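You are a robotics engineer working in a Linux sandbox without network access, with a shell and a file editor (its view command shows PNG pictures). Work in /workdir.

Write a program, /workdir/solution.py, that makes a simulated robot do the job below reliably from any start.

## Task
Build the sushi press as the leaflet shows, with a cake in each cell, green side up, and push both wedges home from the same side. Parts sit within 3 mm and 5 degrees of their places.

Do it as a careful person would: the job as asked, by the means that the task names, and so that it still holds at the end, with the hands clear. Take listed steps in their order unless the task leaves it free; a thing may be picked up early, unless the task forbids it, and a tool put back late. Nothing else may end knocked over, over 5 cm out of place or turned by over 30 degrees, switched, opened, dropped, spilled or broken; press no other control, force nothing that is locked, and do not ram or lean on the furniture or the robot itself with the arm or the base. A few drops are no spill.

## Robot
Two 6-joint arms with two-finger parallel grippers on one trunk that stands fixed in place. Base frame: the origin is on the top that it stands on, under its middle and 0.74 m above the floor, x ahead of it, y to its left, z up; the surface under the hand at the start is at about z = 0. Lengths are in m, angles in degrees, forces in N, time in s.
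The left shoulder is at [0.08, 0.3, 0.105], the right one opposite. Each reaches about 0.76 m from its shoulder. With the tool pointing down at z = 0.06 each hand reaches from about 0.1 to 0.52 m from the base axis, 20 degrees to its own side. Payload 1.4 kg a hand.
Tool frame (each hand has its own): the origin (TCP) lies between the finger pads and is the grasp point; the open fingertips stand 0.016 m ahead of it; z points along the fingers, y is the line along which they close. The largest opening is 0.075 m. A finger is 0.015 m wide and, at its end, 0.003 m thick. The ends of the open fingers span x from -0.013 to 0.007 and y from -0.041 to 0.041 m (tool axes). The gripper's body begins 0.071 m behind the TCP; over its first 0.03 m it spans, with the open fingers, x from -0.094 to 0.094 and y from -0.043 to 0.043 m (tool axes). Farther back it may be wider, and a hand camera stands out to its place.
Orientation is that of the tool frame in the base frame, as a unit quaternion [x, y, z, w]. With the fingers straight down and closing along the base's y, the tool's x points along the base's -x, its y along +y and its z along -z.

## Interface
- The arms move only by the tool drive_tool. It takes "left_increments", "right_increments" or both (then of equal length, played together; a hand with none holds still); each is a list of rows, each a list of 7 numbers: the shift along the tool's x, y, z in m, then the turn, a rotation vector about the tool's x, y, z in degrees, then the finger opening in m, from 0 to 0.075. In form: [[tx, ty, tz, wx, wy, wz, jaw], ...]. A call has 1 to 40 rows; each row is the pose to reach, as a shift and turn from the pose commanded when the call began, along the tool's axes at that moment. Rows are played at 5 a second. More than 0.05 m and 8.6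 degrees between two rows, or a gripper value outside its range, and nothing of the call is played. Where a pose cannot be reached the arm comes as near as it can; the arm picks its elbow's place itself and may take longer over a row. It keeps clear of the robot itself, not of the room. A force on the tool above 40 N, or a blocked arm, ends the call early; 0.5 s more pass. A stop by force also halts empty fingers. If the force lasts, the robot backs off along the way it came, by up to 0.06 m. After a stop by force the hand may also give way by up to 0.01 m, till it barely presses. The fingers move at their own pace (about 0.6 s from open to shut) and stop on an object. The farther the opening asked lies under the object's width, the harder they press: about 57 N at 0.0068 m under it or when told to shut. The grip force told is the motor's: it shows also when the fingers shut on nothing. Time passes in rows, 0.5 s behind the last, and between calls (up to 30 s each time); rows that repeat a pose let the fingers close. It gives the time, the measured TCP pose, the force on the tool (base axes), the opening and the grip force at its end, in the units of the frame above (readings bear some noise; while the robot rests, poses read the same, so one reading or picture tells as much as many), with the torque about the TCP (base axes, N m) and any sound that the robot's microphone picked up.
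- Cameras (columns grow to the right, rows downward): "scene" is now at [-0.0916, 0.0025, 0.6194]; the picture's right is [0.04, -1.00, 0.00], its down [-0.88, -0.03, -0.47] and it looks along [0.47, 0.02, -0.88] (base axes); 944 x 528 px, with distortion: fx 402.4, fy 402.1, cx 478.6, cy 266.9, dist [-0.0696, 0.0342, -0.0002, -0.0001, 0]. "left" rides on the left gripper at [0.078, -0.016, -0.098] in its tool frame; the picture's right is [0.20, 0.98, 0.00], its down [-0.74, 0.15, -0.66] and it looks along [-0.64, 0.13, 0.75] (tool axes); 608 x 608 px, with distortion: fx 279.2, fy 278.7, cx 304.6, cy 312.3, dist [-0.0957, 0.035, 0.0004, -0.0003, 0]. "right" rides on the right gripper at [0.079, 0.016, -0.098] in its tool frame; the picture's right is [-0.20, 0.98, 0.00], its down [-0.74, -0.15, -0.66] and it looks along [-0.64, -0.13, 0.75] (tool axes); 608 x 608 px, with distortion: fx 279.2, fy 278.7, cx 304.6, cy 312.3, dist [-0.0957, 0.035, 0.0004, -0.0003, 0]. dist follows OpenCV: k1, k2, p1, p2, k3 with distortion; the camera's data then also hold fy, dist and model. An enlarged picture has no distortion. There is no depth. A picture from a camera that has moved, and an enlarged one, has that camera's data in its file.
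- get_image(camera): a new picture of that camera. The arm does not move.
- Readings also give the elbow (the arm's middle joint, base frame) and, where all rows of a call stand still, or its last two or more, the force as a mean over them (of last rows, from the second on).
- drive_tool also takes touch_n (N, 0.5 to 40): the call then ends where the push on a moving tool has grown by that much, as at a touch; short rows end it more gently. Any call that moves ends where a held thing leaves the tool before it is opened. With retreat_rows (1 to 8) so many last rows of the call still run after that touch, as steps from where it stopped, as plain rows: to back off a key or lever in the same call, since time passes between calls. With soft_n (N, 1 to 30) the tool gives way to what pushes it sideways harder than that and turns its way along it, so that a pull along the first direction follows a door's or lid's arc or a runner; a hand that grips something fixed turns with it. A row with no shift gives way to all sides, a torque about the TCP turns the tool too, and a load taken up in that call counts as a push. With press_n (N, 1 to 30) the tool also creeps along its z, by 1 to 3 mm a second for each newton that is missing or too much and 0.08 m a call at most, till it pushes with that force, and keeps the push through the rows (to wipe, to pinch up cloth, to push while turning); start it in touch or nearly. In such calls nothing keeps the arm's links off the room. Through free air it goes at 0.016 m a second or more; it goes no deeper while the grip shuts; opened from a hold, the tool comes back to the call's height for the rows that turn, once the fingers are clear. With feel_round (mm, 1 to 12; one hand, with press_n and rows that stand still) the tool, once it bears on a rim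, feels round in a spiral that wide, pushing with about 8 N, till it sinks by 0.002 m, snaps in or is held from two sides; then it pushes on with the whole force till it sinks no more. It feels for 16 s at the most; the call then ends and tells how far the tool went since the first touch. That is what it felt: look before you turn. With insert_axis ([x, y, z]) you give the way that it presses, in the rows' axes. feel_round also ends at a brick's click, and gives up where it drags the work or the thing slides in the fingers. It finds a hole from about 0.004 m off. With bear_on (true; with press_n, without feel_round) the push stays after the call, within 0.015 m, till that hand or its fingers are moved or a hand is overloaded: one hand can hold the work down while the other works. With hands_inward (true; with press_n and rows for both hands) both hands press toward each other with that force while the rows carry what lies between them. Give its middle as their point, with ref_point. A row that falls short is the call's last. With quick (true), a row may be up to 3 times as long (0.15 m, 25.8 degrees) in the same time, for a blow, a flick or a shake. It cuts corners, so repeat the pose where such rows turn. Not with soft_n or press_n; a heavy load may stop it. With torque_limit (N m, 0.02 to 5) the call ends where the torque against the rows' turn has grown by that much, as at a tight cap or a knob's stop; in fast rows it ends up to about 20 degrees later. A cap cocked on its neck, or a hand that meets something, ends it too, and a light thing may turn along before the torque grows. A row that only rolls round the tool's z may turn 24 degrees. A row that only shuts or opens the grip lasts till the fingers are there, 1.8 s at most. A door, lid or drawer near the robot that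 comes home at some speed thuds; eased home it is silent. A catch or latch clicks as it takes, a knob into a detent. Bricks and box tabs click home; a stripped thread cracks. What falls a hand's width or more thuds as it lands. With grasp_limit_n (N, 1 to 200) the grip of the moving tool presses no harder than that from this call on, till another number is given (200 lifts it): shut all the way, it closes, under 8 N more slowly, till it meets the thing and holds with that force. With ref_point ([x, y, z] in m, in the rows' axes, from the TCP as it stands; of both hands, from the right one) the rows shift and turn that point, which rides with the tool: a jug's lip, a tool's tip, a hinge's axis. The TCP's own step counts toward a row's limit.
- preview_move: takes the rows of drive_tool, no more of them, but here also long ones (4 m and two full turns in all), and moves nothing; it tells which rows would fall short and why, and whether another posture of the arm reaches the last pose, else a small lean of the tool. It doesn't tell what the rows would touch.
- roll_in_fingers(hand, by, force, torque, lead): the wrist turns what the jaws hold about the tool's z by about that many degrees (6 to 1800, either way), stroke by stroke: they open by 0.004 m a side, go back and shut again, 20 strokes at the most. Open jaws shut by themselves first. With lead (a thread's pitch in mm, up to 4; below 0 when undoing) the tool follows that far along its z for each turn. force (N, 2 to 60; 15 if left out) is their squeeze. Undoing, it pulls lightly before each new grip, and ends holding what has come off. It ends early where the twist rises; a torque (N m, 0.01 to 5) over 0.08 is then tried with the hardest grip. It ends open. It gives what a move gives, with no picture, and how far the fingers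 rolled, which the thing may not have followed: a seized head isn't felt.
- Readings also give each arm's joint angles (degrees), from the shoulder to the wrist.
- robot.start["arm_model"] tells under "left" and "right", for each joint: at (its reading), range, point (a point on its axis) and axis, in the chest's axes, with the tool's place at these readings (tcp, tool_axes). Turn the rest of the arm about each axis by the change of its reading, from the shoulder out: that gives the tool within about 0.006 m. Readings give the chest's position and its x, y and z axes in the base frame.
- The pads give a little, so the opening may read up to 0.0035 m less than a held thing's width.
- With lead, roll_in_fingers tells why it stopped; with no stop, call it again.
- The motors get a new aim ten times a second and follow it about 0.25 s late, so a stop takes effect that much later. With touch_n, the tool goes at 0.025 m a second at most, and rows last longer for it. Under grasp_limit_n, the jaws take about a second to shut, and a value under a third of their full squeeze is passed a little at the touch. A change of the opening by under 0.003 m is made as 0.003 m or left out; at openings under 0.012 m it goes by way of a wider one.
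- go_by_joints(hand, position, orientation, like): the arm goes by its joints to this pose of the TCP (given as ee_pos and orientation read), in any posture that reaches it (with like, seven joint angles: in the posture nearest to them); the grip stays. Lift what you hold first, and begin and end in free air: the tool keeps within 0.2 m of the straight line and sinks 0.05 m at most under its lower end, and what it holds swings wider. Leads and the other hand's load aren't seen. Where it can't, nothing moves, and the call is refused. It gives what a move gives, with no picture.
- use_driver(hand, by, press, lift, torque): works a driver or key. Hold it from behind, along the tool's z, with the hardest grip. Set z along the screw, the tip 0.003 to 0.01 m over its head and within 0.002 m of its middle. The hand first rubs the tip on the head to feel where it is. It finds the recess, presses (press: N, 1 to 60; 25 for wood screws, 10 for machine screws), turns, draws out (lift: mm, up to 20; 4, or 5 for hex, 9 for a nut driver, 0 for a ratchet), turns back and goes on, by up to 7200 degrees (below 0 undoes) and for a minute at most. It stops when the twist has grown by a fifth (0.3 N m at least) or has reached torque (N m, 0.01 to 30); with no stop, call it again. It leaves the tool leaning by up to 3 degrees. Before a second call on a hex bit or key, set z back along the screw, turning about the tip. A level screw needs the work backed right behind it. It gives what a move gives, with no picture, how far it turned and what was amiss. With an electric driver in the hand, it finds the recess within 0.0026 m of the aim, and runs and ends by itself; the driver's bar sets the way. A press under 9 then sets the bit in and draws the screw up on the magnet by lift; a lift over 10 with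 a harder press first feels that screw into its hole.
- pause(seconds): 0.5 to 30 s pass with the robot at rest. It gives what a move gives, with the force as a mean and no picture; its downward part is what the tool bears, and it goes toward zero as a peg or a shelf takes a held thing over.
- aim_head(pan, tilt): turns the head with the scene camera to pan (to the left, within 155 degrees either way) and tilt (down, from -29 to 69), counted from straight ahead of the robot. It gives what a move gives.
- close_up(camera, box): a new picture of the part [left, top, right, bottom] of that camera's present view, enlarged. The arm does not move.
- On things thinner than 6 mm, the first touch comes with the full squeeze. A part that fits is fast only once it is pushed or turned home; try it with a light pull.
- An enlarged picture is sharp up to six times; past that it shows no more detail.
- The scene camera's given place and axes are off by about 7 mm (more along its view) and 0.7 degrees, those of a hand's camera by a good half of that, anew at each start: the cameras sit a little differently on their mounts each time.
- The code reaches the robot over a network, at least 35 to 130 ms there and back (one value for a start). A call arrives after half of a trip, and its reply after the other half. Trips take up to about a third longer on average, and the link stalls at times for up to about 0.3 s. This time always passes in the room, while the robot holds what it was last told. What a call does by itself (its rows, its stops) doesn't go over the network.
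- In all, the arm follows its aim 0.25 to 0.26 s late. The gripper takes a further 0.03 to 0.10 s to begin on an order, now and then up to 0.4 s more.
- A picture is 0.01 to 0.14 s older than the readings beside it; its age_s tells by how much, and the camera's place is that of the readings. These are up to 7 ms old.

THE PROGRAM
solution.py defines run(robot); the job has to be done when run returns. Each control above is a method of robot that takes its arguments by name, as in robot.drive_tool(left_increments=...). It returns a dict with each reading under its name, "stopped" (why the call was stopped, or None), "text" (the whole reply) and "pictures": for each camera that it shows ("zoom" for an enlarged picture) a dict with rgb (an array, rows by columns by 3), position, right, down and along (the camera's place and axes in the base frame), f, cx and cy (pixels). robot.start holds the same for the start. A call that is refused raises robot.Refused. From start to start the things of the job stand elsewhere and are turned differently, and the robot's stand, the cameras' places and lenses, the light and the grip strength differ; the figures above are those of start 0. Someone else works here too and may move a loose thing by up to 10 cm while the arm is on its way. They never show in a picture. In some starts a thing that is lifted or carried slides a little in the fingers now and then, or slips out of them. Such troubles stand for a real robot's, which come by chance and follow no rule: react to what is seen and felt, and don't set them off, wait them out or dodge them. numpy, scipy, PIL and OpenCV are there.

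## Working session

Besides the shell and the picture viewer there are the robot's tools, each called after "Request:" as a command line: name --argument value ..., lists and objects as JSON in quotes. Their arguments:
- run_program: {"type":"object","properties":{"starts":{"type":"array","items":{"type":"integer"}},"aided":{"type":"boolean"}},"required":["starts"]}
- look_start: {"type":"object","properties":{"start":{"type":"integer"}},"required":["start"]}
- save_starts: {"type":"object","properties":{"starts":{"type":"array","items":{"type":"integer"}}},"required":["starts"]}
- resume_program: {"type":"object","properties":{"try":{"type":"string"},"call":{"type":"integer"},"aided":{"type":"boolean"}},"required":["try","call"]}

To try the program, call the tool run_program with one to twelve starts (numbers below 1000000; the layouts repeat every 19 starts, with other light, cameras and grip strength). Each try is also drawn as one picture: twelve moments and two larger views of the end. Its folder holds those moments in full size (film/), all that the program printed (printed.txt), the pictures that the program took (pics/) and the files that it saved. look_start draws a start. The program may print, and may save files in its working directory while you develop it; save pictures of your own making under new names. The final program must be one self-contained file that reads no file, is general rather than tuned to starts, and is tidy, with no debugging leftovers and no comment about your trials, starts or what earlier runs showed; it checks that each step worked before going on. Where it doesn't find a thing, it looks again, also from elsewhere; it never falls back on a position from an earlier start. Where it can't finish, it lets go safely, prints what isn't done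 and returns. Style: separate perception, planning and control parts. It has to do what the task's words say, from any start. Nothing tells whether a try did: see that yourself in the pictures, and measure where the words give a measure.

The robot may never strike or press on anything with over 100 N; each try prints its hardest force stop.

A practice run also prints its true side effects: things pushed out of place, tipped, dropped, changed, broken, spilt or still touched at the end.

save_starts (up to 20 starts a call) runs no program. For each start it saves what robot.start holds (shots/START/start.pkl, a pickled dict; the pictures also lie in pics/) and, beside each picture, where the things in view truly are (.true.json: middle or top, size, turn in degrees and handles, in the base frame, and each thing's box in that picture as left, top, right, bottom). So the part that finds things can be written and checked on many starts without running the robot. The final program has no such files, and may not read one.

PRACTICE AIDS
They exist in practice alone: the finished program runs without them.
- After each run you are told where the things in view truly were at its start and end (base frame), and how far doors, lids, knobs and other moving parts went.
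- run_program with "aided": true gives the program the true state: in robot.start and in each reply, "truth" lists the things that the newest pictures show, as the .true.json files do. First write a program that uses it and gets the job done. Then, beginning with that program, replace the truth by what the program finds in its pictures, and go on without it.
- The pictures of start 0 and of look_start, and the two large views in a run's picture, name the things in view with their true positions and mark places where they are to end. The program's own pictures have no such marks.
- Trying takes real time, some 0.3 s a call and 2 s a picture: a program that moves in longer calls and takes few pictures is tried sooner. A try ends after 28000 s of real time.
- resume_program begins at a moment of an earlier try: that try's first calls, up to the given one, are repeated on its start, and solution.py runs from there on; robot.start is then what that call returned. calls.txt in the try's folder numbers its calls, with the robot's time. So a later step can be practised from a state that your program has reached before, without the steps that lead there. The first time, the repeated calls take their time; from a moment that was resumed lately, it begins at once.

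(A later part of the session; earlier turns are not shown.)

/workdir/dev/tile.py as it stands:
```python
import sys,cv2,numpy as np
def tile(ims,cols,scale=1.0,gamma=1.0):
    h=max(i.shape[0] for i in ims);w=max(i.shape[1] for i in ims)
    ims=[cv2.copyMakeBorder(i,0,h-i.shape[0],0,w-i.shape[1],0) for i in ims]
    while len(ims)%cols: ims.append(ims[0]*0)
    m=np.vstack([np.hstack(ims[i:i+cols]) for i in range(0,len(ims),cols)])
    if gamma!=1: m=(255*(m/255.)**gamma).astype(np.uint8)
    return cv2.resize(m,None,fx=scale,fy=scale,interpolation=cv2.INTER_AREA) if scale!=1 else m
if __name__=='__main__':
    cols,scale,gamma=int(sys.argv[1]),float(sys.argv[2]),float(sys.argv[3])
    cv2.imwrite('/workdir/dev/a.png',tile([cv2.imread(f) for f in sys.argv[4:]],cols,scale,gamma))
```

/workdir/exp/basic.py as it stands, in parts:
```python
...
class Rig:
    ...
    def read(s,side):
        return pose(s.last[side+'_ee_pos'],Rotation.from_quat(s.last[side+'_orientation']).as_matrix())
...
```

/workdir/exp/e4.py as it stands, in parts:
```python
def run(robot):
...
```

```bash
cd /workdir && cat src/40_kinematics.py src/50_space.py
```

```text
# ======================================================================================
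# Planning: arm kinematics
# ======================================================================================
SIDES = ('left', 'right')
ARM_FOOT = {'left': np.array([0.06, 0.3, 0.105]), 'right': np.array([0.06, -0.3, 0.105])}
SHOULDER, UPPER_ARM, FOREARM, WRIST = 0.02, 0.264, (0.245, 0.06), 0.074
TOOL_IN_WRIST = pose((0.1663, 0, -0.044), np.array([[0, 0, 1.0], [0, 1, 0], [-1, 0, 0]]))
JOINT_AXES = (Z, Y, Y, Y, Z, X)
JOINT_OFFSETS = np.array([[0, 0, 0], [SHOULDER, 0, 0], [0, 0, UPPER_ARM], [FOREARM[0], 0, FOREARM[1]],
                          [WRIST, 0, 0], [0, 0, 0]])
JOINT_LOW = np.array([-146, -88, -88, -88, -88, -118]) * DEG
JOINT_HIGH = np.array([146, 118, 85, 88, 88, 118]) * DEG


def link_poses(side, q):
    """Poses of the six links and, last, of the tool."""
    T, poses = pose(ARM_FOOT[side]), []
    for offset, axis, angle in zip(JOINT_OFFSETS, JOINT_AXES, q):
        T = T @ pose(offset, rotation(axis * angle))
        poses.append(T)
    return poses + [T @ TOOL_IN_WRIST]


def tool_pose(side, q):
    return link_poses(side, q)[-1]


def joint_angles(side, T):
    """The elbow-up joint angles of tool poses, whatever their limits; NaN where a pose is too far."""
    W = T @ inverse(TOOL_IN_WRIST)
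    px, py, pz = np.moveaxis(W[..., :3, 3] - ARM_FOOT[side], -1, 0)
    yaw = np.arctan2(py, px)
    c, s = np.cos(yaw)[..., None], np.sin(yaw)[..., None]
    ahead, aside = c * W[..., 0, :3] + s * W[..., 1, :3], c * W[..., 1, :3] - s * W[..., 0, :3]
    swing = np.arcsin(np.clip(aside[..., 0], -1, 1))
    pitch = np.arctan2(-W[..., 2, 0], ahead[..., 0])
    roll = np.arctan2(-aside[..., 2], aside[..., 1])
    r = np.hypot(px, py) - SHOULDER - WRIST * np.cos(pitch)
    h = pz + WRIST * np.sin(pitch)
    fore, reach = math.hypot(*FOREARM), np.hypot(r, h)
    cosine = (UPPER_ARM ** 2 + reach ** 2 - fore ** 2) / (2 * UPPER_ARM * np.maximum(reach, 1e-6))
    lean = np.arctan2(r, h) - np.arccos(np.where(np.abs(cosine) < 1, cosine, np.nan))
    dip = np.arctan2(UPPER_ARM * np.cos(lean) - h, r - UPPER_ARM * np.sin(lean)) + math.atan2(FOREARM[1], FOREARM[0])
    return np.stack([yaw, lean, dip - lean, pitch - dip, swing, roll], -1)


def joint_margin(q):
    return np.nan_to_num(np.minimum(q - JOINT_LOW, JOINT_HIGH - q).min(-1), nan=-1.0)


class Calibration:
    """Where an arm truly is for given joint readings, learnt from what its camera sees (a Kalman filter).

    The state holds the joints' zero errors, the foot's pose error, the camera's mounting error and the joints' sag.
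    """
    DEVIATIONS = np.r_[[1.6 * DEG] * 6, [7 * MM] * 3, [0.8 * DEG] * 3, [3 * MM] * 3, [0.35 * DEG] * 3, [0.12 * DEG] * 3]
    MASSES = ((1, (0, 0, 0.13), 1.0), (2, (0.125, 0, 0.05), 0.9), (3, (0.06, 0, 0.02), 0.75), (5, (0.09, 0, -0.015), 0.75))
    MOUNT = slice(12, 18)

    def __init__(self, side, mount):
        self.side, self.told_mount = side, mount
        self.state, self.covariance = np.zeros(21), np.diag(self.DEVIATIONS ** 2)
        self.rest, self.rest_at = np.zeros(6), np.zeros(6)

    def _foot(self, state):
        return pose(ARM_FOOT[self.side]) @ from_twist(state[6:12]) @ pose(-ARM_FOOT[self.side])

    def _loads(self, q):
        links = link_poses(self.side, q)
        outward = links[0][:3, 0]
        return np.array([sum(9.81 * mass * (apply(links[k], centre) - links[j][:3, 3]) @ outward
                             for k, centre, mass in self.MASSES if k >= j) for j in (1, 2, 3)]) - (5, 5, 0)

    def _model(self, q, state, loads):
        return self._foot(state) @ tool_pose(self.side, q + state[:6] + np.r_[0, state[18:] * loads, 0, 0])

    def mount(self):
        return self.told_mount @ from_twist(self.state[self.MOUNT])

    def tool(self, q):
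        """The true tool pose. What the model left unexplained at the last picture counts near that posture."""
        near = math.exp(-(np.linalg.norm(q - self.rest_at) / (25 * DEG)) ** 2)
        return self._model(q, self.state, self._loads(q)) @ from_twist(near * self.rest)

    def links(self, q):
        foot = self._foot(self.state)
        return [foot @ T for T in link_poses(self.side, q + self.state[:6])]

    def rough_joints(self, T):
        return joint_angles(self.side, inverse(self._foot(self.state)) @ T) - self.state[:6]

    def joints(self, T):
        q = goal = self.rough_joints(T)
        for _ in range(2):
            if np.isfinite(q).all():
                q = q + np.nan_to_num(goal - self.rough_joints(self.tool(q)))
        return q

    def _camera(self, q):
        """The camera's pose by the model, and its derivative by the state."""
        loads = self._loads(q)

        def at(state):
            return self._model(q, state, loads) @ self.told_mount @ from_twist(state[self.MOUNT])
        C = at(self.state)
        return C, np.column_stack([to_twist(inverse(C) @ at(self.state + 1e-5 * e)) / 1e-5 for e in np.eye(21)])

    def camera_covariance(self, q):
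        H = self._camera(q)[1]
        return H @ self.covariance @ H.T + spread(1.0, 0.25)

    def _update(self, H, error, covariance):
        gain = self.covariance @ H.T @ np.linalg.inv(H @ self.covariance @ H.T + covariance)
        self.state = self.state + gain @ error
        self.covariance = (np.eye(21) - gain @ H) @ self.covariance

    def learn_mount(self, mount, covariance):
        self._update(np.eye(21)[self.MOUNT], to_twist(inverse(self.mount()) @ mount), covariance)

    def learn(self, q, camera, covariance):
        C, H = self._camera(q)
        self._update(H, to_twist(inverse(C) @ camera), covariance + spread(0.6, 0.15))
        self.rest_at = q
        self.rest = to_twist(inverse(self._model(q, self.state, self._loads(q))) @ camera @ inverse(self.mount()))


# ======================================================================================
# Planning: clearance and paths
# ======================================================================================
SIGHT = 30 * MM
CARRY_HEIGHT = 60 * MM
FLOOR = Shape([block(both(2000), both(2000), (-500, 0))])


class Cloud:
    """Points that ride on a moving frame, with a ball round them."""

    def __init__(self, points):
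        self.points = np.asarray(points, np.float32)
        self.centre = (self.points.min(0) + self.points.max(0)) / 2
        self.radius = float(np.linalg.norm(self.points - self.centre, axis=1).max())


FINGER_CLOUDS = {sign: [Cloud(skin(shape.solids[:1], 4 * MM)), Cloud(skin(shape.solids[1:], 8 * MM))]
                 for sign, shape in FINGERS.items()}
PALM_CLOUD, CAMERA_CLOUD = Cloud(skin(PALM.solids, 12 * MM)), Cloud(skin(CAMERA_BODY.solids, 8 * MM))
LINK_CLOUDS = {k: Cloud(skin(shape.solids, 25 * MM)) for k, shape in LINKS.items() if k >= 2}


class Space:
    """Obstacles as convex solids. Gaps are measured to their faces' planes, so they err on the safe side."""

    def __init__(self, nodes):
        most = max(node.shape.planes.shape[1] for node in nodes)
        stack = []
        for node in nodes:
            planes = node.shape.planes @ inverse(node.T)
            stack.append(np.concatenate([planes] + [planes[:, :1]] * (most - planes.shape[1]), 1))
        self.planes = np.concatenate(stack).transpose(1, 0, 2).astype(np.float32)

    def gap(self, clouds):
        """The least gap to clouds given as (pose, cloud), up to SIGHT."""
        centres = np.array([T[:3, :3] @ cloud.centre + T[:3, 3] for T, cloud in clouds], np.float32)
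        rough = (self.planes[..., :3] @ centres.T + self.planes[..., 3:]).max(0)
        least = SIGHT
        for (T, cloud), gaps in zip(clouds, rough.T):
            near = np.nonzero(gaps < cloud.radius + least)[0]
            if len(near):
                planes = self.planes[:, near] @ T.astype(np.float32)
                least = min(least, float((planes[..., :3] @ cloud.points.T + planes[..., 3:]).max(0).min()))
        return least


def hand_frames(T, jaw, mount):
    """Poses of the two fingers, the palm and the camera."""
    return T @ shift(y=jaw / 2), T @ shift(y=-jaw / 2), T, T @ mount


def hand_nodes(T, jaw, mount):
    return [Node(*pair) for pair in zip(hand_frames(T, jaw, mount), (FINGERS[1], FINGERS[-1], PALM, CAMERA_BODY))]


def hand_clouds(T, jaw, mount):
    plus, minus, palm, camera = hand_frames(T, jaw, mount)
    return ([(plus, c) for c in FINGER_CLOUDS[1]] + [(minus, c) for c in FINGER_CLOUDS[-1]]
            + [(palm, PALM_CLOUD), (camera, CAMERA_CLOUD)])


def lowest(clouds):
    return min(float((cloud.points @ T[2, :3]).min() + T[2, 3]) for T, cloud in clouds)


OWN_LINKS = {k: Space([Node(np.eye(4), LINKS[k])]) for k in (0, 1)}
OWN_LINKS[2] = Space([Node(np.eye(4), Shape([block((-40, 190), both(45), (0, 95))]))])


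class Mover:
    """One arm, with its jaws at some opening and perhaps a load, among obstacles."""

    def __init__(self, calibration, space, jaw, load=None):
        self.calibration, self.space, self.jaw, self.load = calibration, space, jaw, load
        self.mount = calibration.mount()

    def clouds(self, T):
        carried = [(T @ self.load[0], self.load[1])] if self.load else []
        return hand_clouds(T, self.jaw, self.mount) + carried

    def measure(self, q):
        """The least gap to the obstacles, to the arm itself, and the height of the hand's lowest point."""
        links = self.calibration.links(q)
        clouds = self.clouds(links[-1])
        gap = self.space.gap(clouds + [(links[k], cloud) for k, cloud in LINK_CLOUDS.items()])
        own = SIGHT
        for k, space in OWN_LINKS.items():
            back = inverse(links[k])
            own = min(own, space.gap([(back @ T, cloud) for T, cloud in clouds]))
        return gap, own, lowest(clouds)

    def gap(self, q):
        if joint_margin(q) < 0.5 * DEG:
            return -1.0
        gap, own, _ = self.measure(q)
        return min(gap, own - 2 * MM)

    def is_free(self, q, margin):
        if joint_margin(q) < 1.5 * DEG:
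            return False
        gap, own, height = self.measure(q)
        return gap >= margin and own >= 8 * MM and height >= CARRY_HEIGHT

    def straight(self, A, B, step=8 * MM):
        """Joint angles along the tool's straight way; None where that leaves the arm's range."""
        qs = self.calibration.rough_joints(np.array([A] + line(A, B, step, 3 * DEG)))
        if joint_margin(qs).min() < 0.5 * DEG or np.abs(np.diff(qs, axis=0)).max() > 15 * DEG:
            return None
        return qs

    def way_out(self, q, margin):
        """A short straight way from a tight spot into free air, as joint angles; None if there is none."""
        if self.is_free(q, margin):
            return [q]
        T = self.calibration.links(q)[-1]
        home = unit((ARM_FOOT[self.calibration.side] - T[:3, 3]) * (1, 1, 0))
        tight = min(self.gap(q) - 0.7 * MM, 4 * MM)
        options = [(up + 0.8 * abs(back) + 0.9 * abs(front) + 0.0012 * lean, up, back, front, lean)
                   for up in (0, 0.015, 0.03, 0.05, 0.075, 0.1) for back in (0, 0.03, 0.07, 0.12, -0.04)
                   for front in (0, 0.04, 0.09) for lean in (0, 12, 25)]
        for _, up, back, front, lean in sorted(options)[1:]:
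            end = pose(T[:3, 3] + up * Z + back * home - front * X, rotation(np.cross(Z, home) * lean * DEG) @ T[:3, :3])
            if self.is_free(self.calibration.rough_joints(end), margin):
                qs = self.straight(T, end)
                if qs is not None and all(self.gap(step) >= tight for step in qs[1:]):
                    return [q] + list(qs[1:])
        return None

    def sweeps_free(self, a, b, margin):
        count = math.ceil(travel(a, b) / (1.6 * margin))
        order = sorted(range(1, count), key=lambda i: -(i & -i))
        return all(self.is_free(a + (b - a) * i / count, margin) for i in order)

    def connect(self, a, b, margin, tries=400):
        """A path between two free postures: straight in the joints, else by two random trees; shortened."""
        if self.sweeps_free(a, b, margin):
            return [a, b]
        rng = np.random.default_rng(1)
        trees = [[(a, None)], [(b, None)]]
        for attempt in range(tries):
            grown, other = trees[attempt % 2], trees[1 - attempt % 2]
            width = min(1.0, 0.3 + attempt / 60) * np.array([25, 30, 30, 35, 30, 40]) * DEG
            goal = np.clip(a + (b - a) * rng.random() + rng.normal(size=6) * width - np.array([0, 12, 0, 10, 0, 0]) * DEG,
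                           JOINT_LOW + 3 * DEG, JOINT_HIGH - 3 * DEG)
            near = min(grown, key=lambda node: travel(node[0], goal))
            goal = near[0] + (goal - near[0]) * min(1.0, 0.25 / travel(near[0], goal))
            if not (self.is_free(goal, margin) and self.sweeps_free(near[0], goal, margin)):
                continue
            grown.append((goal, near))
            for mate in sorted(other, key=lambda node: travel(node[0], goal))[:2]:
                if self.sweeps_free(goal, mate[0], margin):
                    path = branch(grown[-1])[::-1] + branch(mate)
                    return self.shorten(path if attempt % 2 == 0 else path[::-1], margin, rng)
        return None

    def shorten(self, path, margin, rng):
        for _ in range(25):
            i, j = sorted(rng.choice(len(path) - 1, 2, replace=False))
            a, b = (path[k] + (path[k + 1] - path[k]) * rng.random() for k in (i, j))
            if self.sweeps_free(a, b, margin):
                path = path[:i + 1] + [a, b] + path[j + 1:]
        return path

    def path(self, a, b):
        """Joint angles from one posture to another, out of and into tight spots; None if no way is found."""
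        for margin in (12 * MM, 7 * MM):
            leave, enter = self.way_out(a, margin), self.way_out(b, margin)
            middle = leave and enter and self.connect(leave[-1], enter[-1], margin)
            if middle:
                return leave[:-1] + middle + enter[-2::-1]
        return None


def travel(a, b):
    """About how far the hand's farthest point goes between two postures."""
    return float(np.linalg.norm((b - a) * (0.5, 0.45, 0.4, 0.27, 0.2, 0.16))) + 1e-9


def branch(node):
    return [node[0]] + (branch(node[1]) if node[1] else [])
```

```bash
cd /workdir && cat dev/lib.py dev/s1.py exp/basic.py exp/e4.py; ls src exp dev runs
```

```text
import sys,glob,pickle,os,json
sys.path.insert(0,'/workdir/dev')
from tile import tile
for f in sorted(glob.glob('/workdir/src/*.py')):
    if int(os.path.basename(f)[:2])<=int(os.environ.get('UPTO',99)): exec(compile(open(f).read(),f,'exec'))
np.set_printoptions(precision=2,suppress=True,linewidth=200)
NAMES={'sushi press base':'base','long mould wall':'long wall','thick end wall':'end wall','thin divider':'divider','knotweed sushi cake':'cake','pressing lid':'lid','cross bar':'bar','wedge':'wedge','sushi mould board':'mould board','sushi cake board':'cake board'}
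def draw(view,bodies,scale=1,im=None,col=(255,0,0),hide=None):
    im=cv2.resize(view.rgb[...,::-1],None,fx=scale,fy=scale,interpolation=cv2.INTER_CUBIC) if im is None else im
    for b in bodies:
        t=Trace(view,b,hide or bodies,most=3000)
        for u in view.project(apply(b.T,t.points)):
            cv2.circle(im,tuple(np.round(((u+.5)*scale-.5)*16).astype(int)),11,col,-1,cv2.LINE_AA,4)
    return im
def P(e): return list(e['r']['pictures'].values())[0]
def readpose(st,side): return pose(st[side+'_ee_pos'],Rotation.from_quat(st[side+'_orientation']).as_matrix())
def tw(T): return to_twist(T)/np.r_[[MM]*3,[DEG]*3]
def truth_of(s):
    T={}
    for c in ('scene','left','right'):
        for t in json.load(open(f'/workdir/shots/{s}/pics/000_{c}.true.json'))['things']:
            if t['name'] in NAMES: T[(t['name'],tuple(t['centre']))]=t
    return list(T.values())
def TT(t): return pose(np.r_[t['centre'][:2],t['foot_top_z'][0]],rotation(Z*t['yaw']*DEG))
exec(open('/workdir/dev/lib.py').read())
log=pickle.load(open('runs/009_start0/log.pkl','rb')); truth=pickle.load(open('runs/009_start0/truth.pkl','rb'))
ents=[e for e in log if e['kind']=='pic' and e['tag']=='park']
scr=[]
for side in SIDES:
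    T=readpose(ents[0]['state'],side); L=link_poses(side,joint_angles(side,T))
    scr+=[Node(L[k],LINKS[k]) for k in LINKS]+hand_nodes(T,.075,np.eye(4))[:3]
cam=Node(told_pose(P(ents[0]))); t=time.time()
raw=dict(P([e for e in log if e['kind']=='pic' and e['tag']=='raw_park'][0])); K=np.array([[raw['f'],0,raw['cx']-.5],[0,raw['fy'],raw['cy']-.5],[0,0,1]]); raw['rgb']=cv2.undistort(raw['rgb'],K,np.array(raw['dist']))
views=[View(P(e),cam,scr,3*MM) for e in ents]+[View(raw,cam,scr,3*MM)]
ws=[v.table_colour() for v in views]; print(ws); white=np.median([w for w in ws if w is not None],0)
for v in views: v.classify(white)
print(time.time()-t)
known=[]
for r in SEARCH_ROUNDS:
    t=time.time(); new=search({k:COUNTS[k] for k in r},views,known,((-.02,.7),(-.62,.62)),.3 if r==('base',) else .5); known+=new
    if r==('base',):
        b=new[0]; pr=[Prior(cam,spread((6,6,9),.6)),Prior(b,b.level_spread((20,20,.01),(.01,.01,5)))]
        b.T=lying('base',np.eye(4),np.r_[b.middle()[:2],0],math.atan2(b.T[1,0],b.T[0,0])); pr[1]=Prior(b,b.level_spread((20,20,.01),(.01,.01,5)))
        print(locate([(v,b) for v in views],[b],Prior(cam,spread((4,4,9),.4)))[:2])
        for k in (6,4): tr,cv=refine([(v,b) for v in views],[b],pr,k)
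        print(agreement(tr),tw(inverse(told_pose(P(ents[0])))@cam.T))
        lf=Body('leaflet',pose(np.r_[b.middle()[:2]+(.168,0),0])); print(locate([(v,lf) for v in views],[b,lf],Prior(lf,spread((18,18,1),(.3,2,4))),5)[:2],lf.T[:3,3]-b.T[:3,3],tw(lf.T)[3:]); known.append(lf)
    for b in new:
        tt=min([t_ for t_ in truth if NAMES.get(t_['name'])==b.kind],key=lambda t_:np.linalg.norm(b.middle()-t_['centre']))
        print('%-12s q %.2f'%(b.kind,b.quality),(b.middle()-tt['centre'])/MM,'yaw %.1f %.0f tilt %.1f %.0f'%(math.atan2(b.T[1,0],b.T[0,0])/DEG,tt['yaw'],math.acos(b.T[2,2])/DEG,tt['tilt']))
    print('  %.1fs'%(time.time()-t))
cv2.imwrite('dev/a.png',tile([draw(v,known) for v in views[:4]],2,.85))

import pickle
class Rig:
    def __init__(s, robot):
        s.r=robot; s.last=robot.start; s.log=[]; s.jaw={k:0.075 for k in SIDES}
        s.cmd={k:s.read(k) for k in SIDES}
    def read(s,side):
        return pose(s.last[side+'_ee_pos'],Rotation.from_quat(s.last[side+'_orientation']).as_matrix())
    def note(s,kind,r,**kw):
        s.log.append(dict(kind=kind,r={k:v for k,v in r.items() if k!='text'},state={k:v for k,v in s.last.items() if k not in('pictures','text')},**kw))
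    def path(s,side,poses,jaw=None,**kw):
        if jaw is not None: s.jaw[side]=jaw
        for i in range(0,len(poses),40):
            rows=[]
            for P in poses[i:i+40]:
                v=to_twist(inverse(s.cmd[side])@P)
                rows.append([*map(float,v[:3]),*map(float,v[3:]/DEG),s.jaw[side]])
            s.last=s.r.drive_tool(**{side+'_increments':rows},**kw)
            s.cmd[side]=poses[i:i+40][-1]
            s.note('move',s.last,side=side,cmd=s.cmd[side])
            if s.last['stopped']: print('STOP',s.last['stopped']); s.cmd[side]=s.read(side); break
    def to(s,side,T,step=0.03,**kw): s.path(side,line(s.cmd[side],T,step,8*DEG),**kw)
    def joints(s,side,T):
        q0=joint_angles(side,s.cmd[side]); q1=joint_angles(side,T)
        assert joint_margin(q1)>0,(side,q1/DEG if q1 is not None else None)
        n=2
        while True:
            P=[tool_pose(side,q0+(q1-q0)*i/n) for i in range(n+1)]
            d=np.array([distance(a,b) for a,b in zip(P,P[1:])]).max(0)
            if d[0]<0.04 and d[1]<8.3*DEG: break
            n+=1
        s.path(side,P[1:])
    def pic(s,cam,tag=''):
        r=s.r.get_image(camera=cam); s.note('pic',r,cam=cam,tag=tag); return r['pictures'][cam]
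    def zoom(s,cam,box,tag=''):
        r=s.r.close_up(camera=cam,box=[int(b) for b in box]); s.note('pic',r,cam=cam,tag=tag); return r['pictures']['zoom']
    def head(s,pan,tilt):
        s.last=s.r.aim_head(pan=pan,tilt=tilt)
    def save(s):
        pickle.dump(s.log,open('log.pkl','wb'))
def proj(p,P):
    d=np.atleast_2d(P)-p['position']
    x=d@p['right']/(d@p['along']); y=d@p['down']/(d@p['along'])
    if 'dist' in p:
        k=p['dist']; r2=x*x+y*y; f=1+k[0]*r2+k[1]*r2*r2; x=x*f;y=y*f
    return np.c_[p['cx']+p['f']*x,p['cy']+p.get('fy',p['f'])*y]
def box_of(p,P,m=5):
    u=proj(p,P); h,w=p['rgb'].shape[:2]
    return [max(0,u[:,0].min()-m),max(0,u[:,1].min()-m),min(w,u[:,0].max()+m),min(h,u[:,1].max()+m)]
def cube(c,r):
    return np.array(c)+np.array([[i,j,k] for i in(-1,1) for j in(-1,1) for k in(-1,1)])*r
def run(robot):
    g=Rig(robot); np.set_printoptions(precision=2,suppress=True,linewidth=200)
    pickle.dump(robot.start['truth'],open('truth.pkl','wb'))
    def Q(side,q): 
        s=1 if side=='left' else -1
        return tool_pose(side,np.array(q)*DEG*[s,1,1,1,s,s])
    def survey(tag):
        g.pic('scene','raw_'+tag)
        for b in ([90,60,490,284],[440,60,840,284],[90,230,490,454],[440,230,840,454]): g.zoom('scene',b,tag)
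    g.head(-3,58); survey('start')
    for s in SIDES: g.joints(s,Q(s,[0,0,0,70,0,0])); g.joints(s,Q(s,[115,5,5,75,0,0]))
    survey('park')
    side='right'
    g.joints(side,Q(side,[0,0,0,70,0,0]))
    def rel(goal,n=1,jaw=0.,**kw):
        R=g.read(side); rows=[]
        for P in line(R,goal,.01,5*DEG)+[goal]*(n-1):
            v=to_twist(inverse(R)@P); rows.append([*map(float,v[:3]),*map(float,v[3:]/DEG),jaw])
        g.last=robot.drive_tool(**{side+'_increments':rows},**kw); 
        R=g.read(side); return np.r_[(R[:3,3]-goal[:3,3])/MM,rotation_vector(R[:3,:3]@goal[:3,:3].T)/DEG]
    A=frame((.17,-.03,.12),-Z,(-.8,.6,0))
    if joint_margin(joint_angles(side,A))<0: A=A@turn(Z,math.pi)
    g.joints(side,A)
    print('settle'); 
    for i in range(4): print(rel(A))
    rng=np.random.default_rng(0)
    for k in range(5):
        B=moved(A,rng.normal(size=3)*1*MM)@from_twist(np.r_[0,0,0,rng.normal(size=3)*.5*DEG])
        print('goal',to_twist(inverse(g.read(side))@B)/np.r_[[MM]*3,[DEG]*3])
        for i in range(3): print('  ',rel(B,1+k%2*2))
    print('down')
    def raw(d,n=2,**kw):
        v=g.read(side)[:3,:3].T@np.array(d)*MM
        g.last=robot.drive_tool(**{side+'_increments':[[*map(float,v*min(1,(i+1)/max(n-1,1))),0,0,0,0.] for i in range(n)]},**kw)
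        print(d,g.read(side)[:3,3]/MM,rotation_vector(g.read(side)[:3,:3]@A[:3,:3].T)/DEG,g.last[side+'_contact_force'],g.last['stopped'])
    rel(moved(A,-.07*Z))
    raw((0,0,-15),6)
    for i in range(14): raw((0,0,-3))
    for i in range(5): raw((0,0,5))
    raw((0,0,25),4)
    raw((0,0,-45),10,touch_n=4); print(g.last['text'][:300])
    raw((0,0,0))
    raw((0,0,25),4)
    g.save()
dev:
a.png
b.png
c1.py
c2.py
c3.py
cal6.pkl
col.pkl
d1.py
f1.py
f2.py
f3.py
f4.py
f5.py
f6.py
f7.py
fake.py
feat.pkl
g1.py
lib.py
m0.png
m1.png
m2.png
pmodels.py
s1.py
s2.py
s3.py
tile.py
vlib.py

exp:
basic.py
e1.py
e2.py
e3.py
e4.py

runs:
002_start3
003_start10
004_start3
005_start6
006_start6
007_start6
008_start6
009_start0

src:
10_geometry.py
20_solids.py
22_robot_shapes.py
24_shapes.py
30_vision.py
32_search.py
40_kinematics.py
50_space.py
```

View /workdir/dev/a.png

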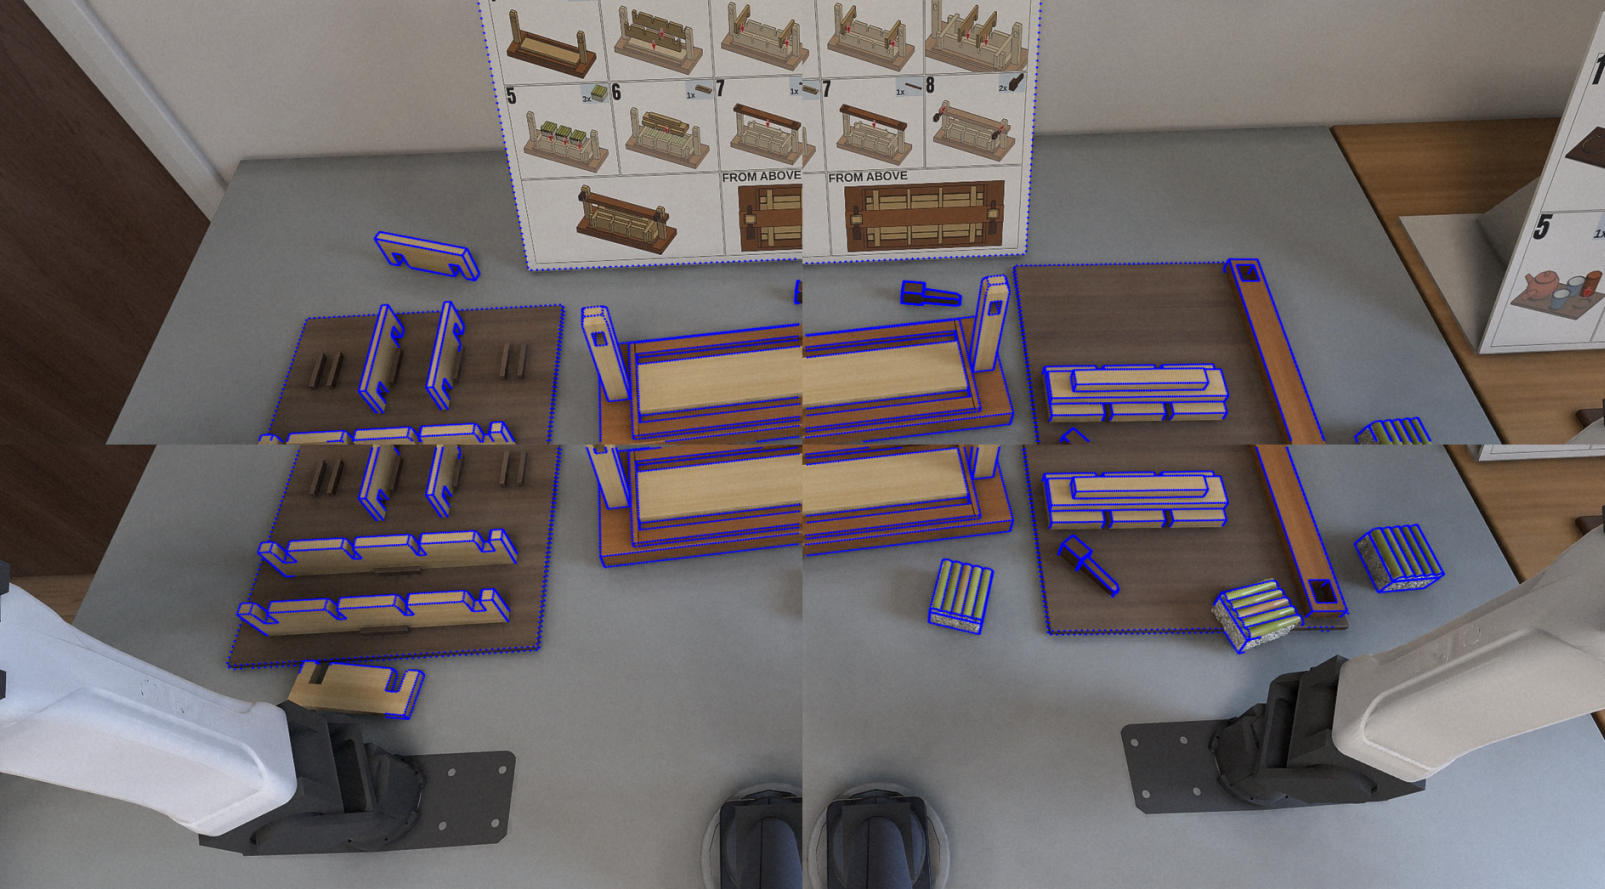

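```bash
cd /workdir && cat dev/fake.py dev/s2.py dev/s3.py dev/g1.py; ls -la dev; ls start0/pics
```

```text
import pickle,sys,time
exec(open('/workdir/solution.py').read())
class Fake:
    def __init__(s):
        s.start=pickle.load(open('/workdir/shots/6/start.pkl','rb')); s.start['truth']=pickle.load(open('/workdir/runs/006_start6/truth.pkl','rb'))
    def drive_tool(s,**k): return dict(s.start,stopped=None)
    def get_image(s,camera): return s.start
    def close_up(s,camera,box): return dict(pictures=dict(zoom=None))
import os; os.chdir('/tmp')
t=time.time(); run(Fake()); print(time.time()-t)
exec(open('/workdir/dev/s1.py').read().split('known=[]')[0])
pal=np.array([(0,0,0),(0,200,255),(0,80,255),(255,0,255),(255,0,0),(0,200,0),(255,255,0),(160,160,160)],np.float32)
ims=[]
for v in views:
    ev=Evidence(v,[]); ims.append((v.chances@pal*np.where(ev.free,1,.4)[...,None]).astype(np.uint8))
    for s in ev.sightings('base',Ground([]),((-.02,.7),(-.62,.62)),2): print(s[0],tw(s[3]))
cv2.imwrite('dev/a.png',tile(ims,2,1))
exec(open('/workdir/dev/lib.py').read())
log=pickle.load(open('runs/009_start0/log.pkl','rb')); truth=pickle.load(open('runs/009_start0/truth.pkl','rb'))
ims=[]
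cam=None
for tag in('park','start'):
    ents=[e for e in log if e['kind']=='pic' and e['tag']==tag]
    scr=[]
    for side in SIDES:
        T=readpose(ents[0]['state'],side); L=link_poses(side,joint_angles(side,T))
        scr+=[Node(L[k],LINKS[k]) for k in LINKS]+hand_nodes(T,.075,np.eye(4))[:3]
    cam=cam or Node(told_pose(P(ents[0])))
    views=[View(P(e),cam) for e in ents]
    for v in views: v.classify(np.array([115,115,115.]))
    if tag=='park':
        B=[Node(TT(t),SHAPES[NAMES[t['name']]]) for t in truth if t['name'] in NAMES and t['tilt']<3]
        print(locate([(v,b) for v in views for b in B],B,Prior(cam,spread(9,1)))[:2],tw(inverse(told_pose(P(ents[0])))@cam.T))
    for v in views[2:] if tag=='park' else views:
        im=(255*(v.rgb[...,::-1]/255)**.6).astype(np.uint8)
        for n in scr+[Node(np.eye(4),ROBOT_STAND)]:
            for s in n.shape.solids:
                if s.corners[:,2].max()>.6: continue
                for a,b in s.edges():
                    u=v.project(apply(n.T,[a,b])).round().astype(int); cv2.line(im,tuple(map(int,u[0])),tuple(map(int,u[1])),(0,0,255),1)
        ims.append(im)
cv2.imwrite('dev/a.png',tile(ims,2,.85))
import sys; sys.path.insert(0,'/workdir'); sys.path.insert(0,'/workdir/dev')
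from solution import *
from tile import tile
import glob
L=pickle.load(open(glob.glob('runs/005*/log.pkl')[0],'rb'))
out=[]
for e in L:
    if e['kind']=='pic' and e['tag'] in('side_shut','front','front_shut'):
        p=e['r']['pictures']['zoom']; st=e['state']
        T=pose(st['left_ee_pos'],Rotation.from_quat(st['left_orientation']).as_matrix())
        # rectify to tool plane, 4 px per mm
        zz,aa=np.meshgrid(np.arange(-200,30,.25),np.arange(-110,100,.25) if 'side' in e['tag'] else np.arange(-80,80,.25))
        P=np.stack([aa,0*aa-0,zz],-1) if 'side' in e['tag'] else np.stack([0*aa-44,aa,zz],-1)
        u=proj(p,apply(T,P.reshape(-1,3)*MM)).reshape(*aa.shape,2).astype(np.float32)
        im=cv2.remap(p['rgb'][...,::-1],u[...,0],u[...,1],cv2.INTER_LINEAR)
        im=(255*(im/255.)**.6).astype(np.uint8).copy()
        for z in range(-200,30,20):
            x=(z+200)*4; cv2.line(im,(x,0),(x,2000),(0,0,255),1); cv2.putText(im,str(z),(x+2,12),0,.45,(255,0,0))
        for a in range(-100,100,20):
            y=int((a-aa[0,0])*4); cv2.line(im,(0,y),(2000,y),(0,0,255),1); cv2.putText(im,str(a),(2,y-2),0,.45,(255,0,0))
        out.append(im)
cv2.imwrite('dev/a.png',tile(out[:2],2))
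total 49196
drwxr-xr-x  2 agent agent     4096 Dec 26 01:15 .
drwxr-xr-x 10 agent agent     4096 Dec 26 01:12 ..
-rw-r--r--  1 agent agent  2118958 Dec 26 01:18 a.png
-rw-r--r--  1 agent agent  1660798 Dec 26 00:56 b.png
-rw-r--r--  1 agent agent     1831 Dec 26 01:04 c1.py
-rw-r--r--  1 agent agent     1235 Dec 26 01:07 c2.py
-rw-r--r--  1 agent agent     1527 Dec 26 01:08 c3.py
-rw-r--r--  1 agent agent   170339 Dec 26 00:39 cal6.pkl
-rw-r--r--  1 agent agent 41171876 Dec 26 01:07 col.pkl
-rw-r--r--  1 agent agent     1418 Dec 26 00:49 d1.py
-rw-r--r--  1 agent agent      652 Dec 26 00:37 f1.py
-rw-r--r--  1 agent agent     1336 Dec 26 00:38 f2.py
-rw-r--r--  1 agent agent     1840 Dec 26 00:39 f3.py
-rw-r--r--  1 agent agent     1523 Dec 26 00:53 f4.py
-rw-r--r--  1 agent agent     2375 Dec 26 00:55 f5.py
-rw-r--r--  1 agent agent     1582 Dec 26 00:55 f6.py
-rw-r--r--  1 agent agent     1471 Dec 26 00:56 f7.py
-rw-r--r--  1 agent agent      498 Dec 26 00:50 fake.py
-rw-r--r--  1 agent agent  2900531 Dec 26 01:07 feat.pkl
-rw-r--r--  1 agent agent     1281 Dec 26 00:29 g1.py
-rw-r--r--  1 agent agent     1547 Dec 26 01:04 lib.py
-rw-r--r--  1 agent agent  1375368 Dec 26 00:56 m0.png
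-rw-r--r--  1 agent agent   445595 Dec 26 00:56 m1.png
-rw-r--r--  1 agent agent   427206 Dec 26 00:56 m2.png
-rw-r--r--  1 agent agent     2886 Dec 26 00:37 pmodels.py
-rw-r--r--  1 agent agent     2196 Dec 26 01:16 s1.py
-rw-r--r--  1 agent agent      432 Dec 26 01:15 s2.py
-rw-r--r--  1 agent agent     1344 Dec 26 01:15 s3.py
-rw-r--r--  1 agent agent      686 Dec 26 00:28 tile.py
-rw-r--r--  1 agent agent     3748 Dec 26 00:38 vlib.py
000_left.json
000_left.png
000_right.json
000_right.png
000_scene.json
000_scene.png
```

```bash
cd /workdir && cat > /tmp/prof.py <<'E'
import cProfile,pstats
cProfile.run(open('/workdir/dev/s1.py').read(),'/tmp/p.out')
pstats.Stats('/tmp/p.out').sort_stats('cumtime').print_stats(22)
E
python3 /tmp/prof.py 2>&1 | cut -c1-150 | tail -75; python3 -c "
import numpy; numpy.show_config()" | grep -i -A3 '"blas"' | head; env | grep -i thread
```

```text
/workdir/src/32_search.py:96: RuntimeWarning: overflow encountered in multiply
  away = cv2.distanceTransform(1 - coloured, cv2.DIST_L2, 3)[..., None] * 2
[array([113.19, 112.56, 112.25], dtype=float32), array([104.22, 103.55, 105.07], dtype=float32), array([123.47, 123.38, 123.3 ], dtype=float32), array
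0.9634561538696289
(0.7733914359785509, 4337)
(0.7732397201427259, 4337) [ 0.09 -0.13  0.1  -0.16 -0.09  0.07]
(0.8678388993297987, 478) [0.16 0.02 0.  ] [-0.11  3.08 -0.03]
base         q 0.75 [-2.56 -5.68 -0.  ] yaw 94.7 -85 tilt 0.0 0
  9.6s
mould board  q 0.67 [-1.49 -6.22 -5.98] yaw 0.6 -89 tilt 0.7 0
cake board   q 0.58 [-5.45 -6.56  0.6 ] yaw 87.5 -92 tilt 1.0 0
  11.5s
bar          q 0.75 [-5.6  -5.35  0.41] yaw 177.7 -2 tilt 1.3 0
long wall    q 0.74 [-1.07 -5.29 -2.08] yaw 90.6 -89 tilt 0.0 0
long wall    q 0.73 [-1.2  -5.15 -1.37] yaw 90.6 -89 tilt 0.3 0
lid          q 0.69 [-2.13 -7.83 -3.95] yaw 87.5 -92 tilt 0.8 0
cake         q 0.57 [-3.83 -6.74 -2.  ] yaw 93.7 92 tilt 3.4 0
cake         q 0.56 [-3.39 -5.56 -1.13] yaw 72.1 -108 tilt 0.9 0
cake         q 0.54 [-5.   -7.74 -2.36] yaw 11.3 -164 tilt 8.1 0
  104.8s
end wall     q 0.74 [-4.45 -7.74 -0.35] yaw 72.7 73 tilt 0.5 0
divider      q 0.71 [-1.61 -5.1  -2.67] yaw 0.5 1 tilt 0.4 0
divider      q 0.71 [-0.99 -4.77 -3.06] yaw 0.6 1 tilt 0.4 0
end wall     q 0.64 [-1.54 -5.22 -1.21] yaw -98.5 -98 tilt 90.0 90
  17.5s
wedge        q 0.66 [-2.07 -6.76 -3.7 ] yaw -10.9 171 tilt 104.5 0
wedge        q 0.54 [-4.57 -5.45  0.46] yaw 127.3 128 tilt 1.4 0
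  18.6s
Sat Dec 26 01:24:56 2026    /tmp/p.out

         15049612 function calls (15010865 primitive calls) in 170.543 seconds

   Ordered by: cumulative time
   List reduced from 2520 to 22 due to restriction <22>

   ncalls  tottime  percall  cumtime  percall filename:lineno(function)
    409/1    0.016    0.000  170.566  170.566 {built-in method builtins.exec}
        5    0.034    0.007  159.716   31.943 /workdir/src/32_search.py:140(search)
       50    0.523    0.010  119.703    2.394 /workdir/src/32_search.py:101(sightings)
     6318    2.970    0.000  113.505    0.018 /workdir/src/32_search.py:64(score)
    12636   20.847    0.002  104.578    0.008 /workdir/src/32_search.py:74(mean)
    40035   44.097    0.001   44.097    0.001 /workdir/src/30_vision.py:90(pixels)
    19152   29.361    0.002   39.643    0.002 /workdir/src/30_vision.py:72(look_up)
      129    0.025    0.000   38.753    0.300 /workdir/src/30_vision.py:344(locate)
      500    0.007    0.000   25.117    0.050 /workdir/src/30_vision.py:299(refine)
      500    0.031    0.000   15.538    0.031 /workdir/src/30_vision.py:286(trace_all)
     3213    0.921    0.000   14.430    0.004 /workdir/src/30_vision.py:140(__init__)
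      129    4.437    0.034   13.384    0.104 /workdir/src/30_vision.py:306(proposals)
    90894    6.526    0.000   12.287    0.000 /workdir/src/20_solids.py:105(entry)
     3000    0.028    0.000   11.355    0.004 /workdir/src/30_vision.py:287(<genexpr>)
      500    0.697    0.001    9.571    0.019 /workdir/src/30_vision.py:256(adjust)
     3213    1.038    0.000    8.579    0.003 /workdir/src/30_vision.py:107(unhidden)
   515584    8.238    0.000    8.238    0.000 {method 'reduce' of 'numpy.ufunc' objects}
     2122    1.548    0.001    6.210    0.003 /workdir/src/30_vision.py:183(measure)
    44605    0.104    0.000    5.921    0.000 {method 'clip' of 'numpy.ndarray' objects}


    "blas": {
      "name": "scipy-openblas",
      "found": true,
      "version": "0.3.30",
numpy/__config__.py:155: UserWarning: Install `pyyaml` for better output
  warnings.warn("Install `pyyaml` for better output", stacklevel=1)
```

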